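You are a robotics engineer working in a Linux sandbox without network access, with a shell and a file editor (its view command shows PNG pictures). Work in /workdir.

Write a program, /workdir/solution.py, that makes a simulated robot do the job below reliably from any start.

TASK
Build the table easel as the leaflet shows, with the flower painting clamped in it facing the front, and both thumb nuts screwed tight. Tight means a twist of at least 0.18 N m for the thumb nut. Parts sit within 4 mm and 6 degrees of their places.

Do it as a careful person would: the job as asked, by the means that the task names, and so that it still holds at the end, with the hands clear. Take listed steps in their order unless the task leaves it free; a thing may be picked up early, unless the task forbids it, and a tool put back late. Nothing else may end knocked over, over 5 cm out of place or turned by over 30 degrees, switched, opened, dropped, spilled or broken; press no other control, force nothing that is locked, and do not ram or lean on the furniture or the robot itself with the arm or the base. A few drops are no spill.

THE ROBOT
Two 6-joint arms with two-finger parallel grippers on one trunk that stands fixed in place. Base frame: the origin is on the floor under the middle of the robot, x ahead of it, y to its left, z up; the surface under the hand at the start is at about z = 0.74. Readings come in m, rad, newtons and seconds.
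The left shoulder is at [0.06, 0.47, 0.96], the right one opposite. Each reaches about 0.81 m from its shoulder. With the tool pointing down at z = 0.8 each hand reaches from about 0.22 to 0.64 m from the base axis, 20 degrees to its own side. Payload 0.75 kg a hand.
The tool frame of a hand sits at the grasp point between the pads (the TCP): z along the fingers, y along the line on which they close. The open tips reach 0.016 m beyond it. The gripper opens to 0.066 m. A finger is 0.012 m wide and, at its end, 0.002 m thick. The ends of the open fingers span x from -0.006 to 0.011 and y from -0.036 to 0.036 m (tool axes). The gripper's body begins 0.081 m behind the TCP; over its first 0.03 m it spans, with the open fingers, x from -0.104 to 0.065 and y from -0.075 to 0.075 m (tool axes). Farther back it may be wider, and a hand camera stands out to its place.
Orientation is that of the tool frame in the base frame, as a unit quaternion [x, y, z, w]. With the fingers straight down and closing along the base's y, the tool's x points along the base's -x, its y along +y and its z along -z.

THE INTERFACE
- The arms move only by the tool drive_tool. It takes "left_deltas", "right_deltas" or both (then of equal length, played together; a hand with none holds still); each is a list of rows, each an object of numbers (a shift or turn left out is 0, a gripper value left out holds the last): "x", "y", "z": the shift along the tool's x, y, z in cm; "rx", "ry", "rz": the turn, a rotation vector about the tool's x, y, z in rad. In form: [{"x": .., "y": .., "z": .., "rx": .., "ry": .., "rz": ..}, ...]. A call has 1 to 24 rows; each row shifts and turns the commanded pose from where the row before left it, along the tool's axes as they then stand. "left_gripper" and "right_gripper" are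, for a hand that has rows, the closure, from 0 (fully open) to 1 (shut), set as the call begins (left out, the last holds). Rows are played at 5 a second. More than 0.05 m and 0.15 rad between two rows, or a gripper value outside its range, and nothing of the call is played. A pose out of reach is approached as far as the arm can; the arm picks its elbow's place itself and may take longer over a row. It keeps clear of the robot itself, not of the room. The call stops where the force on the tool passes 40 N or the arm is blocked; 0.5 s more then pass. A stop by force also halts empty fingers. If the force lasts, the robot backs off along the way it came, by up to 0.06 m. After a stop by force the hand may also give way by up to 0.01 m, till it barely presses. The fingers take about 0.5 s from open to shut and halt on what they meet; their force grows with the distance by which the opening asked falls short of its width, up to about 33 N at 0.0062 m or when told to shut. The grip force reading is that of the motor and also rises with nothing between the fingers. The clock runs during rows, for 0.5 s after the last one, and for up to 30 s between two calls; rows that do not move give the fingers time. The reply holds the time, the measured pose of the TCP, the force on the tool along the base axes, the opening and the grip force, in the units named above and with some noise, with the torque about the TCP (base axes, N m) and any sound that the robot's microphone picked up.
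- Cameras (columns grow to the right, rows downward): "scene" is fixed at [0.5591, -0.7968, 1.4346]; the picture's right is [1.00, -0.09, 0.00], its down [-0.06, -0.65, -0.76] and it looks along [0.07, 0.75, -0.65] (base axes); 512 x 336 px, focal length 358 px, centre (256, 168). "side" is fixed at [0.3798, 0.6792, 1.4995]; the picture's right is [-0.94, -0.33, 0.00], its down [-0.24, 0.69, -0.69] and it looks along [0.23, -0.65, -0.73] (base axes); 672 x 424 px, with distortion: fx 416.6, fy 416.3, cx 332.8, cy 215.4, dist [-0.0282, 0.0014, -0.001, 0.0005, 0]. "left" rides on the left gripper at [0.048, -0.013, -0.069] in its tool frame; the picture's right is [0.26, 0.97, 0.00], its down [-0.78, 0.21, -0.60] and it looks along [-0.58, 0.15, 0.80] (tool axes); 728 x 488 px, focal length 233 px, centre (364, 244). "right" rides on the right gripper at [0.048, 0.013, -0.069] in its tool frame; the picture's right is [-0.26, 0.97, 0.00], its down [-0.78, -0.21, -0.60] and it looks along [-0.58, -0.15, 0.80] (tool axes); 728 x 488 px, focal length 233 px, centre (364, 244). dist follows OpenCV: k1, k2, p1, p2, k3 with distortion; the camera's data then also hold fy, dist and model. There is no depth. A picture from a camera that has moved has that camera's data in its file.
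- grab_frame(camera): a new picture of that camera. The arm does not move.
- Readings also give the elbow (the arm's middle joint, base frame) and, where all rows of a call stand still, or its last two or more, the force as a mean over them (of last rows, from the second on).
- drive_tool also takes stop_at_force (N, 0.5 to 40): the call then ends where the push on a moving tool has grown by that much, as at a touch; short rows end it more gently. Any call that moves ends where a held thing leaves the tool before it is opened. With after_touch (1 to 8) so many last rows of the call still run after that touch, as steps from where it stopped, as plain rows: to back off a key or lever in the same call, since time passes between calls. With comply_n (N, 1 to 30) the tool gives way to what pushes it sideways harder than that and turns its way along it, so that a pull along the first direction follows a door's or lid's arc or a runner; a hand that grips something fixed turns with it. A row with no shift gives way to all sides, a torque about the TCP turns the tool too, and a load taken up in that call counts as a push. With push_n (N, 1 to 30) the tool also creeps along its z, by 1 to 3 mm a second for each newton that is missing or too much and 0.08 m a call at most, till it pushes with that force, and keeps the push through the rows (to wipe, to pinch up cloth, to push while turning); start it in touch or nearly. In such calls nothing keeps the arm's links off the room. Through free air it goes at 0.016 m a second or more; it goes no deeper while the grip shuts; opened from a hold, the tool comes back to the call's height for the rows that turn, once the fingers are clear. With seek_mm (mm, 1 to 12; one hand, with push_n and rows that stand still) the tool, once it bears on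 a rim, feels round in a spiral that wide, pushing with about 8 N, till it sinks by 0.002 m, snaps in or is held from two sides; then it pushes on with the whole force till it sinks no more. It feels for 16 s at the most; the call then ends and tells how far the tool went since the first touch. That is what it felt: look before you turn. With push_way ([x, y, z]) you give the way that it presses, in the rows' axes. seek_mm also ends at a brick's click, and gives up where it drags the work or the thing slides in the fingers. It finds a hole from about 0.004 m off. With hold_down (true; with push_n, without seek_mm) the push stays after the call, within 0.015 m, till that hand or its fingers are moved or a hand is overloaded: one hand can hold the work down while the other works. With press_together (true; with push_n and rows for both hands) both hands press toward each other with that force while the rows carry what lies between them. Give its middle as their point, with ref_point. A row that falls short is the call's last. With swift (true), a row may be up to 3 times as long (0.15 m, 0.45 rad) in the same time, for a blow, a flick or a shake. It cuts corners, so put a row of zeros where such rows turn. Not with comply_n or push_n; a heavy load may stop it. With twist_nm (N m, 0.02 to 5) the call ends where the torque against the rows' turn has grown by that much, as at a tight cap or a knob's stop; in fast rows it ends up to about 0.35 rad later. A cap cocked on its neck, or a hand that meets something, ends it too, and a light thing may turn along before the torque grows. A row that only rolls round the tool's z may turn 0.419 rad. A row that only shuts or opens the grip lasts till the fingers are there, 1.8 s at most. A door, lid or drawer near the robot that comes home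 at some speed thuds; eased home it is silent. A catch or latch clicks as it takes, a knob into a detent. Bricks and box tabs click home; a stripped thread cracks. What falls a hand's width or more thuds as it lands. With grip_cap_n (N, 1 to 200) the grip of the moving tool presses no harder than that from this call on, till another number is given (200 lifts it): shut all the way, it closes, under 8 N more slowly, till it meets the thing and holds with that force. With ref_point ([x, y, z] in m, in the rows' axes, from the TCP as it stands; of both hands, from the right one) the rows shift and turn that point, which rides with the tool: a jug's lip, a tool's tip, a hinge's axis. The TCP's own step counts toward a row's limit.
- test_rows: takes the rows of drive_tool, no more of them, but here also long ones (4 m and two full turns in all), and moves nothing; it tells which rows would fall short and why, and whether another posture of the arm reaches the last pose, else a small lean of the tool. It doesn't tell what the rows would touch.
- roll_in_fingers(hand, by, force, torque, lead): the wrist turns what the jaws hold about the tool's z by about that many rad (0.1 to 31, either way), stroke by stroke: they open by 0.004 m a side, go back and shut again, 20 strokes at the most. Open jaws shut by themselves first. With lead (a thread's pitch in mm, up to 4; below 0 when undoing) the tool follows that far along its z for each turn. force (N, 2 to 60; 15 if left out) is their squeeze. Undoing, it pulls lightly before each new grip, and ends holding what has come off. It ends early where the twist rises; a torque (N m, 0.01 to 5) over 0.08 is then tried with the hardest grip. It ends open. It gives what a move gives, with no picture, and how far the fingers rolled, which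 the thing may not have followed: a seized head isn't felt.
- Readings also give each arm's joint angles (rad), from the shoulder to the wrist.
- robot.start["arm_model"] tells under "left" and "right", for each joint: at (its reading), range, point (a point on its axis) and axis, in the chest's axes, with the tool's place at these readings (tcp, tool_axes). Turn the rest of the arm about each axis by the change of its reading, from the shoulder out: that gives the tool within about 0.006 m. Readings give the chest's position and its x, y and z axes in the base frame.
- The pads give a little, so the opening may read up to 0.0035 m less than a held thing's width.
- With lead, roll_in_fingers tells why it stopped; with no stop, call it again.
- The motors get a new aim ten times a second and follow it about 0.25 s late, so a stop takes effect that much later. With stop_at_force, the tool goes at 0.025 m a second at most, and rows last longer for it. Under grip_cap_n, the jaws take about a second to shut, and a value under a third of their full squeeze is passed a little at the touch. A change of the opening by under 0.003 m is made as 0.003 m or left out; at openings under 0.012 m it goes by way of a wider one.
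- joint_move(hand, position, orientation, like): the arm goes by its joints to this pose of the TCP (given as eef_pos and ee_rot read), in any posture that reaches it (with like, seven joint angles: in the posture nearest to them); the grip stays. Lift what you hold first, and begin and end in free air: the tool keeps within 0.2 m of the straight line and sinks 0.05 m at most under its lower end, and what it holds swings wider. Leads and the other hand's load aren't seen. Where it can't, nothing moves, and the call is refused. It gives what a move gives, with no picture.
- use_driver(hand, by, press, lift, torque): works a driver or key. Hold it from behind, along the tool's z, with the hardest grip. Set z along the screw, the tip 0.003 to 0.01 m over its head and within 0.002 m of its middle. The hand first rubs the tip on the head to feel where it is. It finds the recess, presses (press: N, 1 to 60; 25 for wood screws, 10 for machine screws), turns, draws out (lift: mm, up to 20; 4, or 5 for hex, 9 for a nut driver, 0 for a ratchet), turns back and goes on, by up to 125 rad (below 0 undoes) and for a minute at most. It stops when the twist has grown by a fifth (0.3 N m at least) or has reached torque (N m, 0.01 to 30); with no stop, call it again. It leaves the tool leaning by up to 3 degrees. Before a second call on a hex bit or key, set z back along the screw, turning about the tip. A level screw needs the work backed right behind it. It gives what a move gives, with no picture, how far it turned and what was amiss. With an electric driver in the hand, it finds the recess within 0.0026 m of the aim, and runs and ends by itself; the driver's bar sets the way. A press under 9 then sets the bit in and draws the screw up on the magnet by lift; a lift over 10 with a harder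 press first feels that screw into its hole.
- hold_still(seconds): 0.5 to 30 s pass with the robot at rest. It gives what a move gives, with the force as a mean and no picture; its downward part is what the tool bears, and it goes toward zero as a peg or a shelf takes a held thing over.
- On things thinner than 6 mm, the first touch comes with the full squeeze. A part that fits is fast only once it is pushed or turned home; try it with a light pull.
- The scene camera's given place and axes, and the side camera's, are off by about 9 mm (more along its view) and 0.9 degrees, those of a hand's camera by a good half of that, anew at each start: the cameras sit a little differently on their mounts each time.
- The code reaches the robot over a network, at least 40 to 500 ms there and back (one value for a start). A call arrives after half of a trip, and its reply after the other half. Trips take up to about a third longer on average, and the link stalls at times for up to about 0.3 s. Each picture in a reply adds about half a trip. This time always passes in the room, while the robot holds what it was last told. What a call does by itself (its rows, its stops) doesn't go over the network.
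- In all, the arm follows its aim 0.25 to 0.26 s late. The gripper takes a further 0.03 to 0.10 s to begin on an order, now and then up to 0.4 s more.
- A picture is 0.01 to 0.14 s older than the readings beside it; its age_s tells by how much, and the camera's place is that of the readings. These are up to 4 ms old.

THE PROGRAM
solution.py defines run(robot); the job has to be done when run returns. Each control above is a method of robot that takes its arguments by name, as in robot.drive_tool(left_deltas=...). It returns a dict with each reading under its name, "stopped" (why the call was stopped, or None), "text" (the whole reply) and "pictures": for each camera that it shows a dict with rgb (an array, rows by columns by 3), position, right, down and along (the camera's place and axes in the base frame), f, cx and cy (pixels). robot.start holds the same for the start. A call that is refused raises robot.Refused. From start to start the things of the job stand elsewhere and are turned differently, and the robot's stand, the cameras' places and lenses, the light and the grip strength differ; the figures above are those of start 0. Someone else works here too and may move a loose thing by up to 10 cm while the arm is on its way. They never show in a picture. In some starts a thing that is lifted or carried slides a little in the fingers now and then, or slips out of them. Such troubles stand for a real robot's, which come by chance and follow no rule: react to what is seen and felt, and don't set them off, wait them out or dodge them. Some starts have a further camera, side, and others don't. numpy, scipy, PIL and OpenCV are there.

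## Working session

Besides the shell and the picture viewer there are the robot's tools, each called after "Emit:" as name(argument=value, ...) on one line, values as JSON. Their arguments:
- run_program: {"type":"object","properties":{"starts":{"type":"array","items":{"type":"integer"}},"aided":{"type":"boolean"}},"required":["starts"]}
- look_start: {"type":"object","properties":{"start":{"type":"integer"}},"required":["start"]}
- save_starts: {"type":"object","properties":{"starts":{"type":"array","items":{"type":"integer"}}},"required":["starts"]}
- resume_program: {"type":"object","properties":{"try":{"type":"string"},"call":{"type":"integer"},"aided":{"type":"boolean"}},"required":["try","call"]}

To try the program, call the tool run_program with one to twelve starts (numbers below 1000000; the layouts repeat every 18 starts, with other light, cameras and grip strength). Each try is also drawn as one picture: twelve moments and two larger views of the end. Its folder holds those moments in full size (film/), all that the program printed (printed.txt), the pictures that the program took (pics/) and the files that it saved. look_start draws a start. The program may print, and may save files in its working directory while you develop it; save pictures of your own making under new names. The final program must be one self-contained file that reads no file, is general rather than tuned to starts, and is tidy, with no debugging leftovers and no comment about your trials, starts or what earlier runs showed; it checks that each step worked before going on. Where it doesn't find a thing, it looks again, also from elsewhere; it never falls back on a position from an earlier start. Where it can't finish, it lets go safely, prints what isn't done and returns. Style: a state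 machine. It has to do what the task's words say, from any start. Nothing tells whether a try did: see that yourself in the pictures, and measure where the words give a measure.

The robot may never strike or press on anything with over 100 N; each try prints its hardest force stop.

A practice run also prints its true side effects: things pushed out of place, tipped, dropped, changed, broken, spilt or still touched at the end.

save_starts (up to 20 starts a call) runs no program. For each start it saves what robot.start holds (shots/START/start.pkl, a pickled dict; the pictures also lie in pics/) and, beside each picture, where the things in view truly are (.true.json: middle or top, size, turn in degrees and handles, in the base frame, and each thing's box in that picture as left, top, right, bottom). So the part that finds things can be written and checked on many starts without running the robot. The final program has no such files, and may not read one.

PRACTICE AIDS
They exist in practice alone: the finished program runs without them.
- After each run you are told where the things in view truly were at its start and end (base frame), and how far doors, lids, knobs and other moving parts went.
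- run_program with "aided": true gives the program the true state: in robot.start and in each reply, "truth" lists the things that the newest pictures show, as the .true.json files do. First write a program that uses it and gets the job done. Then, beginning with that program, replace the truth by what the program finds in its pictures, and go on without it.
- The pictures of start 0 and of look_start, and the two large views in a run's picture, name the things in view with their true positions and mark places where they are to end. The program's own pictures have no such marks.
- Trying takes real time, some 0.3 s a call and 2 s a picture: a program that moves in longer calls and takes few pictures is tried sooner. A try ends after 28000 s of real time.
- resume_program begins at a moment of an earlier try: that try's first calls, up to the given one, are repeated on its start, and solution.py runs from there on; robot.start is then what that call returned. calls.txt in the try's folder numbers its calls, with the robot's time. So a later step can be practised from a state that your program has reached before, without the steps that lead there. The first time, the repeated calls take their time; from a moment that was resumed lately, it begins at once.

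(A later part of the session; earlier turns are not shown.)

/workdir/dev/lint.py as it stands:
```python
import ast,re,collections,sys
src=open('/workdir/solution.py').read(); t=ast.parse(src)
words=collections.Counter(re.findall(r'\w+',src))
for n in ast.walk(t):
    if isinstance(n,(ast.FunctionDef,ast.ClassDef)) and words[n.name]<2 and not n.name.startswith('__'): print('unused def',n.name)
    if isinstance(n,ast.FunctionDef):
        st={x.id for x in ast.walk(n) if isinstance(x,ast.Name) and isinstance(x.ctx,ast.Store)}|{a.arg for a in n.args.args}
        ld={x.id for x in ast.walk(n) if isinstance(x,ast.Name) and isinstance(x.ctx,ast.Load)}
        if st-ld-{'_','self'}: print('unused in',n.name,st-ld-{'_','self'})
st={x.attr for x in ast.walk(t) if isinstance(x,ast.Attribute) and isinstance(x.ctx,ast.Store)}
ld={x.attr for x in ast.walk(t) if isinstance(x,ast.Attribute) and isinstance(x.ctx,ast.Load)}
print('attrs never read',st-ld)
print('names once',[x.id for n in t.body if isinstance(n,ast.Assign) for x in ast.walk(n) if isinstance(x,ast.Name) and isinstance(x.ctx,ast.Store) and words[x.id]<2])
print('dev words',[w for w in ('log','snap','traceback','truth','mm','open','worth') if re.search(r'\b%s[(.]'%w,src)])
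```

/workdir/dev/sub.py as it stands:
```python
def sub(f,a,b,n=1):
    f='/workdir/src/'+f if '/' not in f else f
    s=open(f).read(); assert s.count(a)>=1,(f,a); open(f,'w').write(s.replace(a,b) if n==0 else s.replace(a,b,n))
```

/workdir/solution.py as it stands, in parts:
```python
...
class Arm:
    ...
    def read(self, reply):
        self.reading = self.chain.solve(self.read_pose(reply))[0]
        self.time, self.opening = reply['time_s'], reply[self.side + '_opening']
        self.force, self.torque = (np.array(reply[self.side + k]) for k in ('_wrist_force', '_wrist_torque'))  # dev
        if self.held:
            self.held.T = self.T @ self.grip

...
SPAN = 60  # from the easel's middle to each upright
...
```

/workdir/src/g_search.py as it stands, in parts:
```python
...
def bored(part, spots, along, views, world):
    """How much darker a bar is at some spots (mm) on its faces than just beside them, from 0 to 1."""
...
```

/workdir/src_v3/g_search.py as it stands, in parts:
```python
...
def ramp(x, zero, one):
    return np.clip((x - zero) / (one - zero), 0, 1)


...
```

```bash
cd /workdir && cat src/j_hands.py src/l_fasten.py; sed -n 160,225p src/g_search.py
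```

```text
# ---------------------------------------------------------------- taking and placing

class Hands(Eyes):
    """Grasps parts and brings them home, with the other hand's camera as a second eye."""

    def reach(self, arm, part, grasp, doubt):
        """Bring the open hand round a part, looking on the way."""
        out = way_out(arm, part.T @ grasp.T, gape(grasp))[0]
        arm.set_jaws(gape(grasp))
        arm.travel(arm.chain.solve(shifted(part.T @ grasp.T, out))[0])
        for share, sigma in ((0.5, (3, 3, 1.2, 1, 1, doubt)), (0.0, (1.5, 1.5, 0.8, 0.7, 0.7, 1))):
            before = part.middle()  # dev
            view = arm.view()
            match = confirm(part, view, self.world, sigma)
            log('reach', part.name, round(match, 2), (part.middle() - before) / MM, gap(shifted(part.T @ grasp.T, out * (1 if share else 0.5)), arm.T) / UNITS)  # dev
            snap('reach', [view], self.world, 2, at=part.T @ grasp.T @ [*PADS, 1], half=150)  # dev
            if match < 0.4:
                raise Trouble(f'the {part.name} is no longer where it was')
            goal = shifted(part.T @ grasp.T, out * share)
            arm.slide(goal, 6 * MM)
            arm.settle(goal, (1.5, 1.5) if share else (1.2, 0.8, 1.0, 1.5, 1.5, 1.5))
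        log('at grasp', gap(goal, arm.T) / UNITS)  # dev

    def shut(self, arm, part, grasp, **options):
        arm.set_jaws(0, 6, **options)
        log('shut', arm.opening / MM, self.robot.last[arm.side + '_grip_force'])  # dev
        if not -5 * MM < arm.opening - grasp.width < (4 + abs(grasp.lean) / 2) * MM:
            raise Trouble(f'the fingers shut to {arm.opening / MM:.0f} mm on the {part.name}')
        arm.hold(part)

    def in_fingers(self, arm, doubt=1.0):
        """The slack of a held part: the fingers centre it between them, but it may slide and swing there."""
        pads, part = arm.T @ pose(PADS), arm.held
        spot = apply(inv(part.T), pads[:3, 3])
        if len(part.alike) > 2:
            across, middle = unit(part.T[:3, :3].T @ pads[:3, 1] * [1, 1, 0]), np.zeros(3)
        else:
            across, middle = self.grasp.seated[:3, 1], apply(self.grasp.seated, PADS)
        centred = pose(spot + across * ((middle - spot) @ across), part.T[:3, :3].T @ pads[:3, :3])
        centred[:3, :3] = rot(np.cross(centred[:3, 1], across)) @ centred[:3, :3]
        return Slack([part], (doubt, 0.3, doubt, 1.2, 2 * doubt, 1.0), pads, pads @ inv(centred))

    def find_in_fingers(self, arm, views):
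        """Fit the held part where it was, and where a wide search puts it; keep the clearly better of the two."""
        part, known, results = arm.held, self.world.known(), []
        margin = 0.04 if len(views) > 1 and part.material == WOOD and not self.side else 0.12
        for doubt, enough in ((1, 1 - 2 * margin), (4, 0.5), (10, 0)):
            if doubt > 1:
                part.T = results[0][1]
                hunt(views, self.in_fingers(arm, doubt), known)
            share, _ = fit(views, [part], [self.in_fingers(arm, 1)] + jitter(views, 1), known)[part]
            results.append((share - margin * len(results), part.T))
            if max(r[0] for r in results) > enough:
                break
        before = arm.grip  # dev
        share, part.T = max(results, key=lambda r: r[0])
        arm.hold(part)
        log('hold', [round(float(r[0]), 2) for r in results], _, mm(pose(-PADS) @ arm.grip @ inv(before) @ pose(PADS)))  # dev
        return share

    def firm(self, arm):
        """Whether the finger tips still bear well within the held part's outline."""
        shape, tips = arm.held.shape, np.array([apply(T, PADS) for T in (inv(arm.grip), self.grasp.seated)])
        now, meant = np.minimum(tips - shape.low, shape.high - tips)[:, np.abs(arm.grip[1, :3]) < 0.8].min(1)
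        return meant - now < max(0.7 * meant, 4 * MM)

    def let_go(self, arm, part, extra=8 * MM):
        arm.hold(None)
        arm.set_jaws(min(arm.opening + extra, FULL_OPENING), grip_cap_n=NO_CAP)
        out = way_out(arm, arm.T, arm.opening, [part])[0]
        arm.slide(shifted(arm.T, Z * 30 * MM if out is None else out), 5 * MM)

    def watch(self, arm, views, doubt=1.0, unsure=None):
        """Fit the easel and the held part in pictures, this hand's first. Gives the share of each one's edges found."""
        part, world, results = arm.held, self.world, []
        things = world.easel() + [part] * bool(part)
        before = [thing.T for thing in things + views]
        for wide in (False, True):
            if wide:
                put(things + views, before)
                hunt(views, world.easel_slacks(3)[0], world.known())
            slacks = world.easel_slacks(doubt, unsure) + [Slack([v], (2, 0.4)) for v in views[1:]]
            slacks += [self.in_fingers(arm, doubt)] if part else []
            shares = fit(views, things, slacks, world.known(), (7, 5, 3, 2, 2))
            results.append((overall({p: shares[p] for p in world.easel()}) - 0.1 * wide, shares,
                            [thing.T for thing in things + views]))
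            if results[0][0] > 0.5:
                break
        if wide:  # dev
            log('  wide', [round(float(r[0]), 2) for r in results])  # dev
        _, shares, poses = max(results, key=lambda r: r[0])
        put(things + views, poses)
        if part:
            wanted = 0.45 * (len(part.alike) <= 2) if doubt <= 1 else 0.6 if self.side else 0.9
            if shares[part][0] < wanted:
                shares[part] = self.find_in_fingers(arm, views), shares[part][1]
        arm.hold(part)
        return shares

    def locate(self, part, views):
        """Fit a built part with little trust in its place. Gives how well it matches, and its error (mm, deg)."""
        share, _ = self.watch(views[0].arm, views, 1.0, part)[part]
        error = gap(inv(self.world.place(part, part.side, part.out)) @ part.T @ inv(part.twist), np.eye(4))
        error[2] += part.out
        match = share * min(1, 0.3 + filled(part, views, self.world))
        log('locate', part.name, part.side, match, _, error / UNITS)  # dev
        return match, error / UNITS * [1, 1, 1, 1, 1, len(part.alike) <= 2]

    def second_eye(self, arm, point, axis):
        """Take the other hand's camera to see a point from across this hand's line of sight."""
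        other = arm.other
        sight = unit((arm.T @ arm.mount)[:3, 3] - point)
        home = unit((other.chain.shoulder - point) * [1, 1, 0])
        across = unit(np.cross(axis, sight))
        across *= np.sign(across @ home)
        toward = unit(across + 0.7 * home + 0.5 * axis + 0.25 * Z)
        points = point + 4 * MM * np.array([[0, 0, 0], across, -across, axis, 3 * axis])
        return any(self.look(other, points, distance, toward, spread, but=[arm.held], floor=TABLE_Z + 0.07)
                   for distance, spread in ((0.13, 0.6), (0.18, 0.7), (0.26, 0.8)))


# ---------------------------------------------------------------- states: nuts and pins

TWIST = 0.3  # N m at which a stroke stops; a nut is tight from 0.18 on
PITCH = 1 * MM
PIN_REST = 300  # seconds after which the pins, which creep out under the ledge, are looked at again


class Fastening(Placing):
    def best_stroke(self, nut):
        holds = [g.T for g in grasps(nut) if g.cost == 0 and g.T[1, 1] > 0 and -0.8 < g.T[2, 2] < -0.3]
        strokes = [(sweep(arm, nut, hold), arm) for arm in self.arms for hold in holds]
        stroke, arm = max(strokes, key=lambda s: min(len(s[0]), 19) - 4 * abs(s[0][0][2, 2] + 0.65)
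                          + 2 * self.troubles * self.dice.random())
        spare = max(len(stroke) - 17, 0) // 2
        return stroke[spare:len(stroke) - spare], arm

    def grip_nut(self):
        """Bring an open hand round the nut, at the start of its longest stroke."""
        nut = self.part
        nut.twist = np.eye(4)
        self.world.rebuild()
        self.stroke, self.arm = self.best_stroke(nut)
        arm, tools = self.arm, nut.T @ self.stroke
        log('stroke', arm.side, len(tools), np.arccos(-tools[0, 2, 2]) / DEG)  # dev
        out = way_out(arm, tools[0], 42 * MM, [nut])[0]
        if len(tools) < 3 or out is None:
            raise Trouble('no hand can turn the thumb nut')
        self.park(arm.other)
        arm.set_jaws(42 * MM)
        arm.travel(arm.chain.solve(shifted(tools[0], out))[0])
        arm.claim = list(arm.chain.solve(tools[::2])[0])
        self.second = self.second_eye(arm, nut.T[:3, 3] - 2 * MM * Z, 0.3 * Z)
        arm.claim = []
        for share in (0.4, 0.0):
            self.see_nut()
            arm.slide(shifted(nut.T @ self.stroke[0], out * share), 6 * MM)
        self.strokes = self.stops = 0
        return 'turn_nut'

    def see_nut(self):
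        nut, views = self.part, self.both_views()
        match, error = self.locate(nut, views)
        snap('nut', views, self.world, 3, at=nut.middle(), half=110)  # dev
        if match < 0.25:
            raise Trouble('the thumb nut does not show on its stud')
        nut.out = float(np.clip(error[2] * MM, 0, nut.fit.mouth))

    def turn_nut(self):
        """One stroke: shut, turn clockwise, open and go back. A nut that is down and stops two strokes is tight."""
        arm, nut = self.arm, self.part
        frame = pose(nut.T[:3, 3], self.world.place(nut, nut.side)[:3, :3])
        arm.settle(frame @ self.stroke[0], (1.0, 2), frame, 3)
        before, fine = arm.T, nut.out < 1.5 * MM
        angles = np.arange(1, (len(self.stroke) - 1) * (1 + fine) + 1) * NOTCH / (1 + fine)
        tools = np.array([frame @ pose(-Z * MM) @ turn(Z, -angle) @ self.stroke[0] for angle in angles])
        arm.asked = 0
        stopped = not arm.follow(arm.chain.solve(tools)[0], False, ease=False, wait=3, twist_nm=TWIST)
        turned, span = -gap(arm.T, before)[3:] @ frame[:3, 2], arm.opening
        torque = arm.torque[2]  # dev
        twisted = stopped and 'torque' in arm.halt
        arm.asked = 42 * MM
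        back = [frame @ turn(Z, -angle) @ self.stroke[0] for angle in np.linspace(turned, 0, int(turned / NOTCH) + 2)]
        arm.follow(arm.chain.solve(np.array(back[1:]))[0], wait=3)
        nut.out = max(nut.out - PITCH * turned / (2 * np.pi), 0)
        self.strokes, self.stops, self.wound = self.strokes + 1, (self.stops + 1) * twisted, self.wound + angles[-1]
        log('turn', self.strokes, turned / DEG, span / MM, torque, nut.out / MM, twisted, round(arm.time))  # dev
        if abs(span - 27 * MM) > 4 * MM or stopped and not twisted:
            raise Trouble(f'a stroke on the thumb nut failed: {arm.halt or "the fingers missed it"}')
        if twisted or self.strokes % 3 == 1:
            self.see_nut()
        if self.stops > 1 and nut.out < 2 * MM:
            self.tight.append(nut)
            self.troubles, self.wound, nut.out = 0, 0.0, 0.0
        elif self.stops > 3 or self.wound > 24 * np.pi:
            self.wound = 0.0
            raise Trouble(f'the thumb nut does not come down; it is {nut.out / MM:.1f} mm high')
        elif not self.pins_due(1.3):
            return 'turn_nut'
        self.let_go(arm, nut)
        self.park(arm.other)
        self.park(arm)
        return 'choose'

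    def pins_due(self, patience=1.0):
        return [pin for pin in self.world.pins if pin.built and self.left.time - pin.seen > PIN_REST * patience]

    def side_view(self, pin):
        """A view of a pin from the front and one side, under the ledge."""
        frame = self.world.upright_at(pin.side)
        points = apply(frame, np.array([(-x, 0, 64) for x in (9, 15, 21, 27)]) * MM)
        own, other = self.arms[::pin.side * (-1) ** self.troubles]
        for self.arm, distance in ((own, 0.13), (own, 0.17), (other, 0.15), (own, 0.23), (other, 0.23)):
            toward = frame[:3, :3] @ [-0.8, 1 if self.arm is self.left else -1, 0.1]
            self.park(self.arm.other)
            view = self.look(self.arm, points, distance, toward, 2 * distance + 0.05 * self.troubles, but=[pin],
                             floor=TABLE_Z + 0.05)
            if view:
                return view
        raise Trouble('no camera gets a view of the stop pin')

    def see_pin(self):
        """See how far a pin stands out."""
        pin, world, view = self.part, self.world, self.side_view(self.part)
        arm = self.arm
        if self.sight_easel(view) < 0.35:  # much of it lies in the ledge's shadow
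            raise Trouble('the easel is not where it was')
        match, pin.out = standing_out(pin, view, world)
        log('pin', pin.side, arm.side, match, pin.out / MM, (apply(inv(world.upright_at(pin.side)), view.T[:3, 3]) - [0, 0, 0.067]) * 100, self.true_out(pin))  # dev
        snap('pin', [view], world, 4, at=pin.middle(), half=70)  # dev
        if match < 0.35:
            raise Trouble('the stop pin does not show in its hole')
        allowed = ((0.6 if self.inspected else 1.2) + 0.5 * self.pokes) * MM
        if pin.out > allowed and self.pokes < 5 and self.all_pokes < 24:
            return 'press_pin'
        pin.seen, self.pokes, self.troubles = arm.time, 0, 0
        self.park(arm)
        return 'choose'

    def best_poke(self, pin):
        frame, (poses, faults), best = self.world.upright_at(pin.side), pokes(), (np.inf, None, None)
        tools = np.stack([frame @ pose(-X * out * MM) @ poses for out in (0, 8, 16, 26)], axis=1)
        for arm in self.arms:
            askew = 1 - unit((frame[:3, 3] - arm.chain.shoulder) * [1, 1, 0]) @ frame[:3, 0]
            chance = 0.5 * (self.troubles + self.pokes) * (self.dice.random(len(poses)) + self.dice.random())
            costs = awkwardness(arm, tools) + faults + 3 * askew + chance
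            for k in np.argsort(costs):
                if costs[k] < best[0]:
                    room = arm.clearance(arm.chain.solve(tools[k])[0], 0, [pin], False, False, 9 * MM).min()
                    best = min(best, (costs[k] + cramp(room + 1 * MM), arm, poses[k]), key=lambda b: b[0])
        return best

    def press_pin(self):
        """Press a pin home with the tips of the shut fingers, stirring a little so that it does not jam."""
        pin, world = self.part, self.world
        cost, arm, poke = self.best_poke(pin)
        log('poke', pin.side, arm and arm.side, cost, poke is not None and poke[:3, :3].T.ravel())  # dev
        if cost == np.inf:
            raise Trouble('no finger can reach the stop pin')
        self.pokes, self.all_pokes = self.pokes + 1, self.all_pokes + 1
        self.arm, clear = arm, max(pin.out / MM + 6, 12)

        def tool(out, y=0.0, z=0.0):
            return world.upright_at(pin.side) @ pose(np.array([-out, y, z]) * MM) @ poke

        def tip():
            return (apply(inv(world.upright_at(pin.side)) @ arm.T @ inv(poke), HEAD) - HEAD) / MM

        self.park(arm.other)
        self.park(arm)
        arm.set_jaws(0)
        arm.travel(arm.chain.solve(tool(26))[0])
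        for out in (26, clear + 2):
            arm.settle(tool(out), (2, 2))
            self.watch(arm, [arm.view()])
        for out in np.linspace(clear - 2, pin.out / MM - 1.5, 5):
            arm.follow([arm.chain.solve(tool(out))[0]], out > pin.out / MM + 2, ease=False)
            log('  poke', out, tip())  # dev
        push = 0.0
        for k in range(10):
            before = tip()
            if before[0] > 2 or abs(before[1]) > 5:
                break
            push = min(push + 1.5, 7)
            q = arm.chain.solve(tool(-before[0] - 1.5 - push / 3, 0, before[2] / 2 + 1 + (-1) ** k))[0]
            arm.follow([arm.bearing(q, push * world.upright_at(pin.side)[:3, 0])], False, ease=False)
            log('  stir', push, tip())  # dev
            push -= 1.5 * (tip()[0] - before[0] > 1) + 1.5 * (tip()[1] * np.sign(arm.chain.shoulder[1]) > 2)
        arm.slide(tool(26), 6 * MM)
        self.park(arm)
        return 'see_pin'

    def true_out(self, pin):  # dev
        T = self.robot.truth  # dev
        T = (T['things'] if isinstance(T, dict) else T) or []  # dev
        b = [x for x in T if x['name'] == 'easel base']  # dev
        D = [(np.array(x['centre']) - b[0]['centre']) @ about(2, (b[0]['yaw'] + 90) * DEG) / MM for x in T if b and x['name'] == 'stop pin']  # dev
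        return [round(float(-d[0] - 1), 1) for d in D if d[1] * pin.side > 0], b and (b[0]['centre'][:2], b[0]['yaw'])  # dev
        known = cover(view, [(b.T, s) for b in world.known() for s in b.shape.solids if s.material == part.material], 7)
        patches = cv2.connectedComponents((likeness(view.colours(), part.material) > 0.5).astype(np.uint8))[1]
        beyond = np.isin(patches, patches[own & (patches > 0)]) & ~known
        values.append(min(beyond.sum() / (own.sum() + 1), 1))
    return np.mean(values)


def bored(part, spots, along, views, world):
    """How much darker a bar is at some spots (mm) on its faces than just beside them, from 0 to 1."""
    values = []
    for view, spot in product(views, spots):
        points = apply(part.T, (spot + np.outer((-11, 11, *range(-4, 5)), along)) * MM)
        if visible(view, points, world.known()).all():
            light = sample(view.image, view.project(points)[0][None])[0, :, 0]
            values.append(1 - light[2:].min() / (light[:2].min() + 1))
    return max(values, default=0.0)


def holed(nut, height, views, world):
    """Whether the nut's face so many mm above its foot has a hole in it; None if the views do not show that face."""
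    circle = np.exp(1j * np.arange(8) * np.pi / 4)
    spots = np.r_[8.5 * circle, 2.5 * circle, 0]
    points = apply(nut.T, np.c_[spots.real, spots.imag, np.full(len(spots), height)] * MM)
    values = []
    for view in views:
        facing = unit(view.T[:3, 3] - points[-1]) @ unit(points[-1] - nut.middle())
        if facing > 0.25 and visible(view, points, world.known(), 3 * MM).all():
            light = sample(view.image, view.project(points)[0][None])[0, :, 0]
            values.append(light[8:].min() / (np.percentile(light[:8], 25) + 1))
    log('  holed', height, np.round(values, 2).tolist())  # dev
    return bool(min(values) < 0.55) if values else None


def judge(part, views, world, sigma=(5, 5, 3, 3, 3, 4)):
    """Fit a part that is about in place in the nearest views. Gives from 0 to 1 how well it then matches them."""
    close = list(islice((v for v in sorted(views, key=lambda v: norm(v.T[:3, 3] - part.middle()))
                         if shown(v, part, world) > 0.5), 3))
    if not close:
        return 0.0
    share = refit(part, close, world, sigma, wide=True) * min(1, 0.3 + filled(part, close, world))
    if part.material == RED and share > 0.3:
        share *= 1 - 0.7 * spilt(part, close, world)
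    if part in world.nuts and share > 0.3:
        below, above = (holed(part, height, close, world) for height in (0, 17))
        if above or below is False:
            part.T = part.T @ pose(Z * 17 * MM) @ OVERTURNED
            share = refit(part, close, world, sigma) * min(1, 0.3 + filled(part, close, world))
        share += 0.15 * bool(below or above)
    if part in world.uprights:
        low, high = (bored(part, [(-7.1, 0, z), (7.1, 0, z)], Z, close, world) for z in (67, 232 - 67))
        share *= 0.5 + 0.5 * ramp(low - high, -0.3, 0.3)
    if part is world.rail:
        share *= 0.7 + 0.3 * ramp(bored(part, list(product([0], (-SPAN, SPAN), (-0.1, 14.1))), Y, close, world), 0.1, 0.3)
    return 0.0 if part not in world.boards and world.overlaps(part) else share


def search(part, views, world, area, hint=None, least=0.45):
    """Look for a part in some views and set its pose, None if it is not there. Says whether it was found."""
    results = [(0.0, 0.0, None)]

    def weigh(odd, *sigma):
        results.append((judge(part, views, world, *sigma) - odd, odd, part.T))
        results.sort(key=lambda r: -r[0])

    if hint is not None:
        part.T = hint
```

```bash
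cd /workdir && python - <<'E'
exec(open('/workdir/dev/sub.py').read())
sub('g_search.py', """        share *= 0.7 + 0.3 * ramp(bored(part, list(product([0], (-SPAN, SPAN), (-0.1, 14.1))), Y, close, world), 0.1, 0.3)
""", """        holes = list(product([0], (-SPAN, SPAN), (-0.1, 14.1)))
        share *= 0.7 + 0.3 * ramp(bored(part, holes, Y, close, world), 0.1, 0.3)
""")
E
dev/build.sh && awk 'length>120' solution.py; python dev/lint.py; cp solution.py dev/final_v8.py; rm -rf src_v8; cp -r src src_v8; dev/build.sh dev/main.py; cat dev/stop.txt; cat dev/main.py
```

```text
2673 solution.py
attrs never read set()
names once []
dev words ['mm', 'open', 'worth']
2865 solution.py
14
def run(robot):
    robot, job = resumed(robot)
    stop = open('/workdir/dev/stop.txt').read().split()
    if job is None: job = Job(robot)
    else: refresh(job)
    first = True; before = job.setbacks; t0 = time.process_time()
    while job.state:
        name = '%s%d' % (job.state, 10 - len(job.steps))
        if name in stop and not first: break
        if job.setbacks - before > int(stop[0]): break
        if job.state != 'turn_nut': log('==', name, 't=%d' % job.left.time)
        job.step()
        first = False
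        if job.state in ('choose', 'recover', 'enter', 'release', 'carry', 'set_down', 'inspect') or job.state == 'turn_nut' and job.strokes % 8 == 0:
            keep = job.views; job.views = job.views[:0 if all(p.T is not None for p in job.world.parts) else 30]
            for v in job.views: v.__dict__.pop('image', None)
            checkpoint(job, '%s%d' % (job.state, 10 - len(job.steps))); job.views = keep
    log('END', job.state, 'setbacks', job.setbacks, 't=%d' % job.left.time, 'cpu %d' % (time.process_time() - t0))
```

Emit:
run_program(starts=[354,355,356,357,358,359,360,361,362,363,364,365], aided=true)

```text
start 354: the program ran to its end; ended at 2621 s after 1285 calls; force stops 0; side effects: none; picture: runs/065_start354/film.png
truly, at the start (base frame, m): easel upright middle [0.516, -0.196, 0.763], turned -178.0 degrees; stop pin middle [0.4, -0.057, 0.757], turned -5.0 degrees; easel upright middle [0.58, -0.195, 0.763], turned -178.0 degrees; stop pin middle [0.455, -0.237, 0.765], turned -160.0 degrees; easel ledge middle [0.428, 0.352, 0.761], turned -96.0 degrees; flower painting middle [0.623, 0.332, 0.808], turned -96.0 degrees; canvas clamp middle [0.508, 0.344, 0.757], turned -96.0 degrees; head rail middle [0.574, 0.337, 0.755], turned -96.0 degrees; thumb nut middle [0.437, -0.189, 0.756], turned 115.0 degrees; thumb nut middle [0.424, -0.291, 0.756], turned 18.0 degrees; rail board middle [0.519, 0.343, 0.754], turned -96.0 degrees; easel base middle [0.544, 0.095, 0.765], turned -90.0 degrees; cork ring middle [0.694, 0.325, 0.744], turned 90.0 degrees; upright board middle [0.508, -0.196, 0.754], turned -88.0 degrees; violet print cap middle [0.709, 0.235, 0.746], turned -90.0 degrees; cork ring middle [0.709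, 0.405, 0.744], turned 90.0 degrees
truly, at the end (base frame, m): easel upright middle [0.514, 0.139, 0.875], turned -69.0 degrees; stop pin middle [0.507, 0.136, 0.815], turned -67.0 degrees; easel upright middle [0.557, 0.027, 0.875], turned -69.0 degrees; stop pin middle [0.552, 0.025, 0.815], turned -69.0 degrees; easel ledge middle [0.529, 0.08, 0.834], turned -69.0 degrees; flower painting middle [0.521, 0.076, 0.895], turned -69.0 degrees; canvas clamp middle [0.528, 0.08, 0.958], turned -69.0 degrees; head rail middle [0.536, 0.083, 0.987], turned -69.0 degrees; thumb nut middle [0.557, 0.027, 1.002], turned 35.0 degrees; thumb nut middle [0.513, 0.139, 1.002], turned -37.0 degrees; rail board middle [0.519, 0.343, 0.754], turned -96.0 degrees; upright board middle [0.508, -0.196, 0.754], turned -88.0 degrees; cork ring middle [0.694, 0.325, 0.744], turned 90.0 degrees; easel base middle [0.531, 0.081, 0.765], turned -69.0 degrees; cork ring middle [0.709, 0.405, 0.744], turned 90.0 degrees
The easel is built and both thumb nuts are tight.

start 355: the program ran to its end; ended at 3827 s after 1462 calls; force stops 0; side effects: none; picture: runs/065_start355/film.png
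truly, at the start (base frame, m): easel upright middle [0.551, -0.219, 0.763], turned 178.0 degrees; stop pin middle [0.444, -0.34, 0.765], turned 129.0 degrees; easel upright middle [0.615, -0.222, 0.763], turned 178.0 degrees; stop pin middle [0.507, -0.426, 0.746], turned 1.0 degrees; easel ledge middle [0.474, 0.314, 0.761], turned -98.0 degrees; flower painting middle [0.668, 0.287, 0.808], turned -98.0 degrees; canvas clamp middle [0.555, 0.303, 0.757], turned -98.0 degrees; head rail middle [0.623, 0.342, 0.755], turned 87.0 degrees; thumb nut middle [0.495, -0.229, 0.756], turned 105.0 degrees; thumb nut middle [0.481, -0.284, 0.756], turned -33.0 degrees; easel base middle [0.594, 0.045, 0.765], turned -90.0 degrees; rail board middle [0.565, 0.302, 0.754], turned -98.0 degrees; upright board middle [0.543, -0.219, 0.754], turned -92.0 degrees; violet print cap middle [0.759, 0.185, 0.746], turned -90.0 degrees; cork ring middle [0.744, 0.275, 0.744], turned 90.0 degrees
truly, at the end (base frame, m): easel upright middle [0.561, 0.119, 0.875], turned -73.0 degrees; stop pin middle [0.555, 0.118, 0.815], turned -85.0 degrees; easel upright middle [0.597, 0.005, 0.875], turned -73.0 degrees; stop pin middle [0.59, 0.003, 0.815], turned 105.0 degrees; easel ledge middle [0.572, 0.06, 0.834], turned -73.0 degrees; flower painting middle [0.564, 0.058, 0.895], turned -73.0 degrees; canvas clamp middle [0.571, 0.06, 0.958], turned -72.0 degrees; head rail middle [0.579, 0.062, 0.987], turned 107.0 degrees; thumb nut middle [0.597, 0.005, 1.002], turned -8.0 degrees; thumb nut middle [0.561, 0.119, 1.002], turned 36.0 degrees; rail board middle [0.567, 0.301, 0.754], turned -97.0 degrees; upright board middle [0.543, -0.219, 0.754], turned -92.0 degrees
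The easel is built and both thumb nuts are tight.

start 356: the program ran to its end; ended at 2524 s after 1204 calls; force stops 0; side effects: none; picture: runs/065_start356/film.png
truly, at the start (base frame, m): easel upright middle [0.553, -0.296, 0.763], turned -177.0 degrees; stop pin middle [0.521, -0.293, 0.754], turned 43.0 degrees; easel upright middle [0.617, -0.293, 0.763], turned -177.0 degrees; stop pin middle [0.449, -0.244, 0.765], turned 172.0 degrees; easel ledge middle [0.487, 0.232, 0.761], turned 82.0 degrees; flower painting middle [0.687, 0.279, 0.808], turned -87.0 degrees; canvas clamp middle [0.572, 0.273, 0.757], turned -87.0 degrees; head rail middle [0.638, 0.276, 0.755], turned -87.0 degrees; thumb nut middle [0.489, -0.343, 0.756], turned -130.0 degrees; thumb nut middle [0.488, -0.392, 0.756], turned 93.0 degrees; easel base middle [0.594, -0.005, 0.765], turned -90.0 degrees; rail board middle [0.582, 0.273, 0.754], turned -87.0 degrees; upright board middle [0.545, -0.296, 0.754], turned -87.0 degrees
truly, at the end (base frame, m): easel upright middle [0.545, 0.07, 0.876], turned -68.0 degrees; stop pin middle [0.585, -0.043, 0.815], turned -67.0 degrees; easel upright middle [0.59, -0.04, 0.876], turned -68.0 degrees; stop pin middle [0.539, 0.068, 0.815], turned -55.0 degrees; easel ledge middle [0.561, 0.012, 0.834], turned -68.0 degrees; flower painting middle [0.552, 0.009, 0.895], turned -68.0 degrees; canvas clamp middle [0.56, 0.012, 0.958], turned -68.0 degrees; head rail middle [0.567, 0.014, 0.987], turned -68.0 degrees; thumb nut middle [0.589, -0.041, 1.002], turned 179.0 degrees; thumb nut middle [0.544, 0.07, 1.002], turned 21.0 degrees; upright board middle [0.545, -0.296, 0.754], turned -87.0 degrees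; rail board middle [0.582, 0.274, 0.754], turned -87.0 degrees
The easel is built and both thumb nuts are tight.

start 357: the program ran to its end; ended at 2490 s after 1158 calls; force stops 0; side effects: none; picture: runs/065_start357/film.png
truly, at the start (base frame, m): easel upright middle [0.493, -0.327, 0.763], turned 177.0 degrees; stop pin middle [0.391, -0.244, 0.765], turned -105.0 degrees; easel upright middle [0.557, -0.33, 0.763], turned 177.0 degrees; stop pin middle [0.604, -0.399, 0.757], turned -4.0 degrees; easel ledge middle [0.433, 0.174, 0.761], turned 95.0 degrees; flower painting middle [0.625, 0.207, 0.808], turned -89.0 degrees; canvas clamp middle [0.51, 0.204, 0.757], turned -89.0 degrees; head rail middle [0.588, 0.231, 0.755], turned 94.0 degrees; thumb nut middle [0.422, -0.347, 0.756], turned 87.0 degrees; thumb nut middle [0.434, -0.416, 0.756], turned -33.0 degrees; upright board middle [0.485, -0.326, 0.754], turned -93.0 degrees; easel base middle [0.544, -0.055, 0.765], turned -90.0 degrees; rail board middle [0.521, 0.204, 0.754], turned -89.0 degrees; violet bottle cap middle [0.681, -0.184, 0.746], turned -21.0 degrees; peg picture board middle [0.744, -0.515, 0.754], turned -90.0 degrees; short frame bar middle [0.759, -0.242, 0.747], turned -1.0 degrees
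truly, at the end (base frame, m): easel upright middle [0.508, 0.025, 0.876], turned -69.0 degrees; stop pin middle [0.545, -0.089, 0.815], turned 111.0 degrees; easel upright middle [0.551, -0.087, 0.876], turned -70.0 degrees; stop pin middle [0.502, 0.023, 0.815], turned -53.0 degrees; easel ledge middle [0.523, -0.033, 0.834], turned -69.0 degrees; flower painting middle [0.514, -0.037, 0.895], turned -69.0 degrees; canvas clamp middle [0.522, -0.034, 0.958], turned -69.0 degrees; head rail middle [0.529, -0.031, 0.987], turned 111.0 degrees; thumb nut middle [0.55, -0.087, 1.002], turned -70.0 degrees; thumb nut middle [0.507, 0.025, 1.002], turned -147.0 degrees; upright board middle [0.485, -0.326, 0.754], turned -93.0 degrees; rail board middle [0.521, 0.204, 0.754], turned -88.0 degrees
The easel is built and both thumb nuts are tight.

start 358: the program ran to its end; ended at 3208 s after 1250 calls; force stops 0; side effects: none; picture: runs/065_start358/film.png
truly, at the start (base frame, m): easel upright middle [0.554, -0.351, 0.763], turned -177.0 degrees; stop pin middle [0.515, -0.235, 0.755], turned -90.0 degrees; easel upright middle [0.618, -0.347, 0.763], turned -177.0 degrees; stop pin middle [0.446, -0.409, 0.757], turned 127.0 degrees; easel ledge middle [0.46, 0.316, 0.761], turned -72.0 degrees; flower painting middle [0.675, 0.248, 0.808], turned -87.0 degrees; canvas clamp middle [0.56, 0.241, 0.757], turned -87.0 degrees; head rail middle [0.626, 0.245, 0.755], turned -87.0 degrees; thumb nut middle [0.482, -0.352, 0.756], turned 73.0 degrees; thumb nut middle [0.508, -0.473, 0.756], turned -125.0 degrees; upright board middle [0.546, -0.351, 0.754], turned -87.0 degrees; easel base middle [0.594, -0.055, 0.765], turned -90.0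 degrees; rail board middle [0.57, 0.242, 0.754], turned -87.0 degrees; violet bottle cap middle [0.731, -0.184, 0.746], turned -21.0 degrees
truly, at the end (base frame, m): easel upright middle [0.541, 0.02, 0.876], turned -67.0 degrees; stop pin middle [0.582, -0.093, 0.815], turned -72.0 degrees; easel upright middle [0.587, -0.09, 0.876], turned -67.0 degrees; stop pin middle [0.535, 0.017, 0.815], turned -66.0 degrees; easel ledge middle [0.557, -0.038, 0.834], turned -67.0 degrees; flower painting middle [0.549, -0.041, 0.895], turned -67.0 degrees; canvas clamp middle [0.556, -0.039, 0.958], turned -67.0 degrees; head rail middle [0.563, -0.036, 0.987], turned -67.0 degrees; thumb nut middle [0.586, -0.091, 1.002], turned -11.0 degrees; thumb nut middle [0.539, 0.019, 1.002], turned -39.0 degrees; upright board middle [0.547, -0.351, 0.754], turned -86.0 degrees; rail board middle [0.571, 0.242, 0.754], turned -85.0 degrees
The easel is built and both thumb nuts are tight.

start 359: the program ran to its end; ended at 2772 s after 1254 calls; force stops 0; side effects: none; picture: runs/065_start359/film.png
truly, at the start (base frame, m): easel upright middle [0.515, -0.232, 0.763], turned 178.0 degrees; stop pin middle [0.446, -0.212, 0.765], turned 174.0 degrees; easel upright middle [0.579, -0.234, 0.763], turned 178.0 degrees; stop pin middle [0.399, -0.279, 0.757], turned -80.0 degrees; easel ledge middle [0.433, 0.303, 0.761], turned -93.0 degrees; flower painting middle [0.629, 0.291, 0.808], turned -93.0 degrees; canvas clamp middle [0.514, 0.298, 0.757], turned -93.0 degrees; head rail middle [0.581, 0.294, 0.755], turned -93.0 degrees; thumb nut middle [0.452, -0.302, 0.756], turned -138.0 degrees; thumb nut middle [0.441, -0.367, 0.756],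 turned 104.0 degrees; easel base middle [0.544, 0.045, 0.765], turned -90.0 degrees; rail board middle [0.525, 0.298, 0.754], turned -93.0 degrees; upright board middle [0.507, -0.231, 0.754], turned -92.0 degrees
truly, at the end (base frame, m): easel upright middle [0.509, 0.097, 0.876], turned -67.0 degrees; stop pin middle [0.55, -0.015, 0.815], turned -70.0 degrees; easel upright middle [0.556, -0.013, 0.876], turned -67.0 degrees; stop pin middle [0.503, 0.094, 0.815], turned -68.0 degrees; easel ledge middle [0.525, 0.039, 0.834], turned -67.0 degrees; flower painting middle [0.516, 0.037, 0.895], turned -67.0 degrees; canvas clamp middle [0.526, 0.04, 0.958], turned -67.0 degrees; head rail middle [0.534, 0.043, 0.987], turned -67.0 degrees; thumb nut middle [0.557, -0.012, 1.002], turned -43.0 degrees; thumb nut middle [0.51, 0.097, 1.002], turned -34.0 degrees; rail board middle [0.525, 0.298, 0.754], turned -93.0 degrees; upright board middle [0.507, -0.231, 0.754], turned -92.0 degrees; cork ring middle [0.709, 0.355, 0.744], turned 90.0 degrees; cork ring middle [0.694, 0.275, 0.744], turned 90.0 degrees
check: the painting is not in its place
check: the painting is not in its place
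The easel is built and both thumb nuts are tight.

start 360: the program ran to its end; ended at 3442 s after 1434 calls; force stops 0; side effects: none; picture: runs/065_start360/film.png
truly, at the start (base frame, m): easel upright middle [0.557, -0.281, 0.763], turned -179.0 degrees; stop pin middle [0.454, -0.152, 0.765], turned 72.0 degrees; easel upright middle [0.621, -0.281, 0.763], turned -179.0 degrees; stop pin middle [0.51, -0.132, 0.757], turned 165.0 degrees; easel ledge middle [0.478, 0.291, 0.761], turned -93.0 degrees; flower painting middle [0.674, 0.281, 0.808], turned -93.0 degrees; canvas clamp middle [0.559, 0.287, 0.757], turned -93.0 degrees; head rail middle [0.625, 0.283, 0.755], turned -93.0 degrees; thumb nut middle [0.487, -0.307, 0.756], turned 91.0 degrees; thumb nut middle [0.507, -0.416, 0.756], turned 84.0 degrees; upright board middle [0.549, -0.281, 0.754], turned -89.0 degrees; easel base middle [0.594, -0.005, 0.765], turned -90.0 degrees; violet bottle cap middle [0.731, -0.134, 0.746], turned -21.0 degrees
truly, at the end (base frame, m): easel upright middle [0.543, 0.066, 0.876], turned -66.0 degrees; stop pin middle [0.587, -0.045, 0.815], turned -66.0 degrees; easel upright middle [0.592, -0.043, 0.876], turned -66.0 degrees; stop pin middle [0.538, 0.064, 0.815], turned -64.0 degrees; easel ledge middle [0.561, 0.009, 0.834], turned -66.0 degrees; flower painting middle [0.552, 0.004, 0.894], turned -66.0 degrees; canvas clamp middle [0.56, 0.008, 0.958], turned -66.0 degrees; head rail middle [0.566, 0.011, 0.987], turned -66.0 degrees; thumb nut middle [0.542, 0.066, 1.002], turned 80.0 degrees; thumb nut middle [0.59, -0.043, 1.002], turned 80.0 degrees; upright board middle [0.549, -0.282, 0.754], turned -90.0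 degrees; rail board middle [0.57, 0.286, 0.754], turned -93.0 degrees
carry: the stop pin has left the fingers
choose: no arm can bring the stop pin to its place
choose: no arm can bring the stop pin to its place
choose: no arm can bring the stop pin to its place
choose: no arm can bring the stop pin to its place
take: the painting has slid to the very tips of the fingers
take: the painting has left the fingers
take: the head rail has left the fingers
The easel is built and both thumb nuts are tight.

start 361: the program ran to its end; ended at 2627 s after 1233 calls; force stops 0; side effects: none; picture: runs/065_start361/film.png
truly, at the start (base frame, m): easel upright middle [0.556, -0.3, 0.763], turned -176.0 degrees; stop pin middle [0.501, -0.166, 0.765], turned -100.0 degrees; easel upright middle [0.62, -0.296, 0.763], turned -176.0 degrees; stop pin middle [0.458, -0.158, 0.757], turned 137.0 degrees; easel ledge middle [0.47, 0.279, 0.761], turned -88.0 degrees; flower painting middle [0.666, 0.285, 0.808], turned -88.0 degrees; canvas clamp middle [0.551, 0.282, 0.757], turned -88.0 degrees; head rail middle [0.617, 0.284, 0.755], turned -88.0 degrees; thumb nut middle [0.494, -0.309, 0.756], turned -108.0 degrees; thumb nut middle [0.498, -0.426, 0.756], turned 2.0 degrees; upright board middle [0.548, -0.3, 0.754], turned -86.0 degrees; easel base middle [0.594, -0.005, 0.765], turned -90.0 degrees; rail board middle [0.561, 0.282, 0.754], turned -88.0 degrees
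truly, at the end (base frame, m): easel upright middle [0.545, 0.063, 0.876], turned -64.0 degrees; stop pin middle [0.539, 0.06, 0.815], turned -67.0 degrees; easel upright middle [0.598, -0.045, 0.876], turned -64.0 degrees; stop pin middle [0.592, -0.047, 0.815], turned 118.0 degrees; easel ledge middle [0.565, 0.006, 0.834], turned -64.0 degrees; flower painting middle [0.556, 0.001, 0.895], turned -64.0 degrees; canvas clamp middle [0.564, 0.005, 0.958], turned -64.0 degrees; head rail middle [0.57, 0.008, 0.987], turned -64.0 degrees; thumb nut middle [0.596, -0.045, 1.002], turned 177.0 degrees; thumb nut middle [0.544, 0.062, 1.002], turned -53.0 degrees; upright board middle [0.548, -0.3, 0.754], turned -86.0 degrees; rail board middle [0.561, 0.282, 0.754], turned -88.0 degrees
The easel is built and both thumb nuts are tight.

start 362: the program ran to its end; ended at 2671 s after 1200 calls; force stops 0; side effects: none; picture: runs/065_start362/film.png
truly, at the start (base frame, m): easel upright middle [0.551, -0.224, 0.763], turned 176.0 degrees; stop pin middle [0.433, -0.296, 0.757], turned -103.0 degrees; easel upright middle [0.615, -0.228, 0.763], turned 176.0 degrees; stop pin middle [0.44, -0.35, 0.765], turned 61.0 degrees; easel ledge middle [0.487, 0.348, 0.761], turned -94.0 degrees; flower painting middle [0.682, 0.336, 0.808], turned -94.0 degrees; canvas clamp middle [0.568, 0.343, 0.757], turned -94.0 degrees; head rail middle [0.634, 0.339, 0.755], turned -94.0 degrees; thumb nut middle [0.463, -0.251, 0.756], turned -36.0 degrees; thumb nut middle [0.475, -0.312, 0.756], turned 86.0 degrees; upright board middle [0.543, -0.223, 0.754], turned -94.0 degrees; easel base middle [0.594, 0.045, 0.765], turned -90.0 degrees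; rail board middle [0.578, 0.342, 0.754], turned -94.0 degrees
truly, at the end (base frame, m): easel upright middle [0.536, 0.106, 0.876], turned -66.0 degrees; stop pin middle [0.578, -0.006, 0.815], turned -66.0 degrees; easel upright middle [0.583, -0.004, 0.876], turned -67.0 degrees; stop pin middle [0.531, 0.103, 0.815], turned -67.0 degrees; easel ledge middle [0.553, 0.048, 0.834], turned -67.0 degrees; flower painting middle [0.543, 0.044, 0.895], turned -67.0 degrees; canvas clamp middle [0.552, 0.048, 0.958], turned -66.0 degrees; head rail middle [0.558, 0.05, 0.987], turned -67.0 degrees; thumb nut middle [0.535, 0.105, 1.002], turned 26.0 degrees; thumb nut middle [0.582, -0.004, 1.002], turned 156.0 degrees; rail board middle [0.581, 0.34, 0.754], turned -91.0 degrees; upright board middle [0.543, -0.223, 0.754], turned -94.0 degrees
The easel is built and both thumb nuts are tight.

start 363: the program ran to its end; ended at 3968 s after 1591 calls; force stops 0; side effects: none; picture: runs/065_start363/film.png
truly, at the start (base frame, m): easel upright middle [0.541, -0.294, 0.763], turned -176.0 degrees; stop pin middle [0.486, -0.194, 0.767], turned -117.0 degrees; easel upright middle [0.605, -0.29, 0.763], turned -176.0 degrees; stop pin middle [0.575, -0.14, 0.757], turned 136.0 degrees; easel ledge middle [0.482, 0.268, 0.761], turned -86.0 degrees; flower painting middle [0.678, 0.281, 0.808], turned -86.0 degrees; canvas clamp middle [0.563, 0.274, 0.757], turned -86.0 degrees; head rail middle [0.629, 0.278, 0.755], turned -86.0 degrees; thumb nut middle [0.462, -0.294, 0.756], turned 151.0 degrees; thumb nut middle [0.477, -0.391, 0.756], turned 94.0 degrees; easel base middle [0.594, -0.005, 0.765], turned -90.0 degrees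; upright board middle [0.533, -0.294, 0.754], turned -86.0 degrees; rail board middle [0.574, 0.274, 0.754], turned -86.0 degrees
truly, at the end (base frame, m): easel upright middle [0.548, 0.066, 0.875], turned -70.0 degrees; stop pin middle [0.582, -0.049, 0.815], turned 104.0 degrees; easel upright middle [0.588, -0.047, 0.875], turned -72.0 degrees; stop pin middle [0.543, 0.064, 0.815], turned -67.0 degrees; easel ledge middle [0.561, 0.007, 0.834], turned -71.0 degrees; flower painting middle [0.554, 0.002, 0.895], turned -71.0 degrees; canvas clamp middle [0.561, 0.007, 0.958], turned -71.0 degrees; head rail middle [0.568, 0.009, 0.987], turned -71.0 degrees; thumb nut middle [0.588, -0.047, 1.002], turned 79.0 degrees; thumb nut middle [0.548, 0.066, 1.002], turned 37.0 degrees; upright board middle [0.532, -0.294, 0.754], turned -86.0 degrees; rail board middle [0.575, 0.275, 0.754], turned -86.0 degrees
turn_nut: a stroke on the thumb nut failed: the fingers missed it
turn_nut: a stroke on the thumb nut failed: the fingers missed it
turn_nut: the thumb nut does not come down; it is 1.0 mm high
The easel is built and both thumb nuts are tight.

start 364: the program ran to its end; ended at 2812 s after 1216 calls; force stops 0; side effects: none; picture: runs/065_start364/film.png
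truly, at the start (base frame, m): easel upright middle [0.507, -0.223, 0.763], turned -177.0 degrees; stop pin middle [0.397, -0.106, 0.765], turned 139.0 degrees; easel upright middle [0.571, -0.22, 0.763], turned -177.0 degrees; stop pin middle [0.466, -0.168, 0.765], turned 30.0 degrees; easel ledge middle [0.412, 0.295, 0.761], turned -93.0 degrees; flower painting middle [0.608, 0.284, 0.808], turned -93.0 degrees; canvas clamp middle [0.493, 0.291, 0.757], turned -93.0 degrees; head rail middle [0.559, 0.287, 0.755], turned -93.0 degrees; thumb nut middle [0.419, -0.237, 0.756], turned -135.0 degrees; thumb nut middle [0.409, -0.378, 0.754], turned 119.0 degrees; easel base middle [0.544, 0.045, 0.765], turned -90.0 degrees; upright board middle [0.499, -0.223, 0.754], turned -87.0 degrees; rail board middle [0.503, 0.29, 0.754], turned -93.0 degrees
truly, at the end (base frame, m): easel upright middle [0.491, 0.102, 0.876], turned -68.0 degrees; stop pin middle [0.53, -0.012, 0.815], turned 107.0 degrees; easel upright middle [0.536, -0.01, 0.876], turned -68.0 degrees; stop pin middle [0.486, 0.1, 0.815], turned 97.0 degrees; easel ledge middle [0.507, 0.043, 0.834], turned -68.0 degrees; flower painting middle [0.496, 0.04, 0.895], turned -68.0 degrees; canvas clamp middle [0.506, 0.043, 0.958], turned -68.0 degrees; head rail middle [0.513, 0.045, 0.987], turned -68.0 degrees; thumb nut middle [0.535, -0.01, 1.002], turned -150.0 degrees; thumb nut middle [0.49, 0.101, 1.002], turned -127.0 degrees; rail board middle [0.503, 0.29, 0.754], turned -93.0 degrees; upright board middle [0.499, -0.223, 0.754], turned -87.0 degrees; cork ring middle [0.709, 0.355, 0.744], turned 90.0 degrees
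align: the clamp has slid to the very tips of the fingers
carry: the head rail has left the fingers
The easel is built and both thumb nuts are tight.

start 365: the program ran to its end; ended at 2763 s after 1243 calls; force stops 0; side effects: none; picture: runs/065_start365/film.png
truly, at the start (base frame, m): easel upright middle [0.505, -0.213, 0.763], turned 175.0 degrees; stop pin middle [0.397, -0.146, 0.757], turned 74.0 degrees; easel upright middle [0.569, -0.218, 0.763], turned 175.0 degrees; stop pin middle [0.402, -0.083, 0.757], turned 121.0 degrees; easel ledge middle [0.409, 0.34, 0.761], turned -92.0 degrees; flower painting middle [0.605, 0.331, 0.808], turned -92.0 degrees; canvas clamp middle [0.49, 0.336, 0.757], turned -92.0 degrees; head rail middle [0.55, 0.401, 0.755], turned -95.0 degrees; thumb nut middle [0.454, -0.208, 0.756], turned 157.0 degrees; thumb nut middle [0.435, -0.277, 0.756], turned 10.0 degrees; rail board middle [0.501, 0.336, 0.754], turned -92.0 degrees; easel base middle [0.544, 0.095, 0.765], turned -90.0 degrees; cork ring middle [0.694, 0.325, 0.744], turned 90.0 degrees; violet print cap middle [0.709, 0.235, 0.746], turned -90.0 degrees; upright board middle [0.497, -0.212, 0.754], turned -95.0 degrees; cork ring middle [0.709, 0.405, 0.744], turned 90.0 degrees
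truly, at the end (base frame, m): easel upright middle [0.558, 0.025, 0.876], turned -70.0 degrees; stop pin middle [0.552, 0.023, 0.815], turned -71.0 degrees; easel upright middle [0.517, 0.138, 0.876], turned -70.0 degrees; stop pin middle [0.511, 0.136, 0.815], turned -69.0 degrees; easel ledge middle [0.531, 0.079, 0.834], turned -70.0 degrees; flower painting middle [0.52, 0.076, 0.895], turned -70.0 degrees; canvas clamp middle [0.531, 0.079, 0.958], turned -70.0 degrees; head rail middle [0.539, 0.082, 0.987], turned -70.0 degrees; thumb nut middle [0.559, 0.026, 1.002], turned 130.0 degrees; thumb nut middle [0.518, 0.138, 1.002], turned 94.0 degrees; rail board middle [0.5, 0.336, 0.754], turned -92.0 degrees; upright board middle [0.497, -0.212, 0.754], turned -95.0 degrees; cork ring middle [0.694, 0.325, 0.744], turned 90.0 degrees; cork ring middle [0.709, 0.405, 0.744], turned 90.0 degrees; easel base middle [0.532, 0.08, 0.765], turned -70.0 degrees
The easel is built and both thumb nuts are tight.
```

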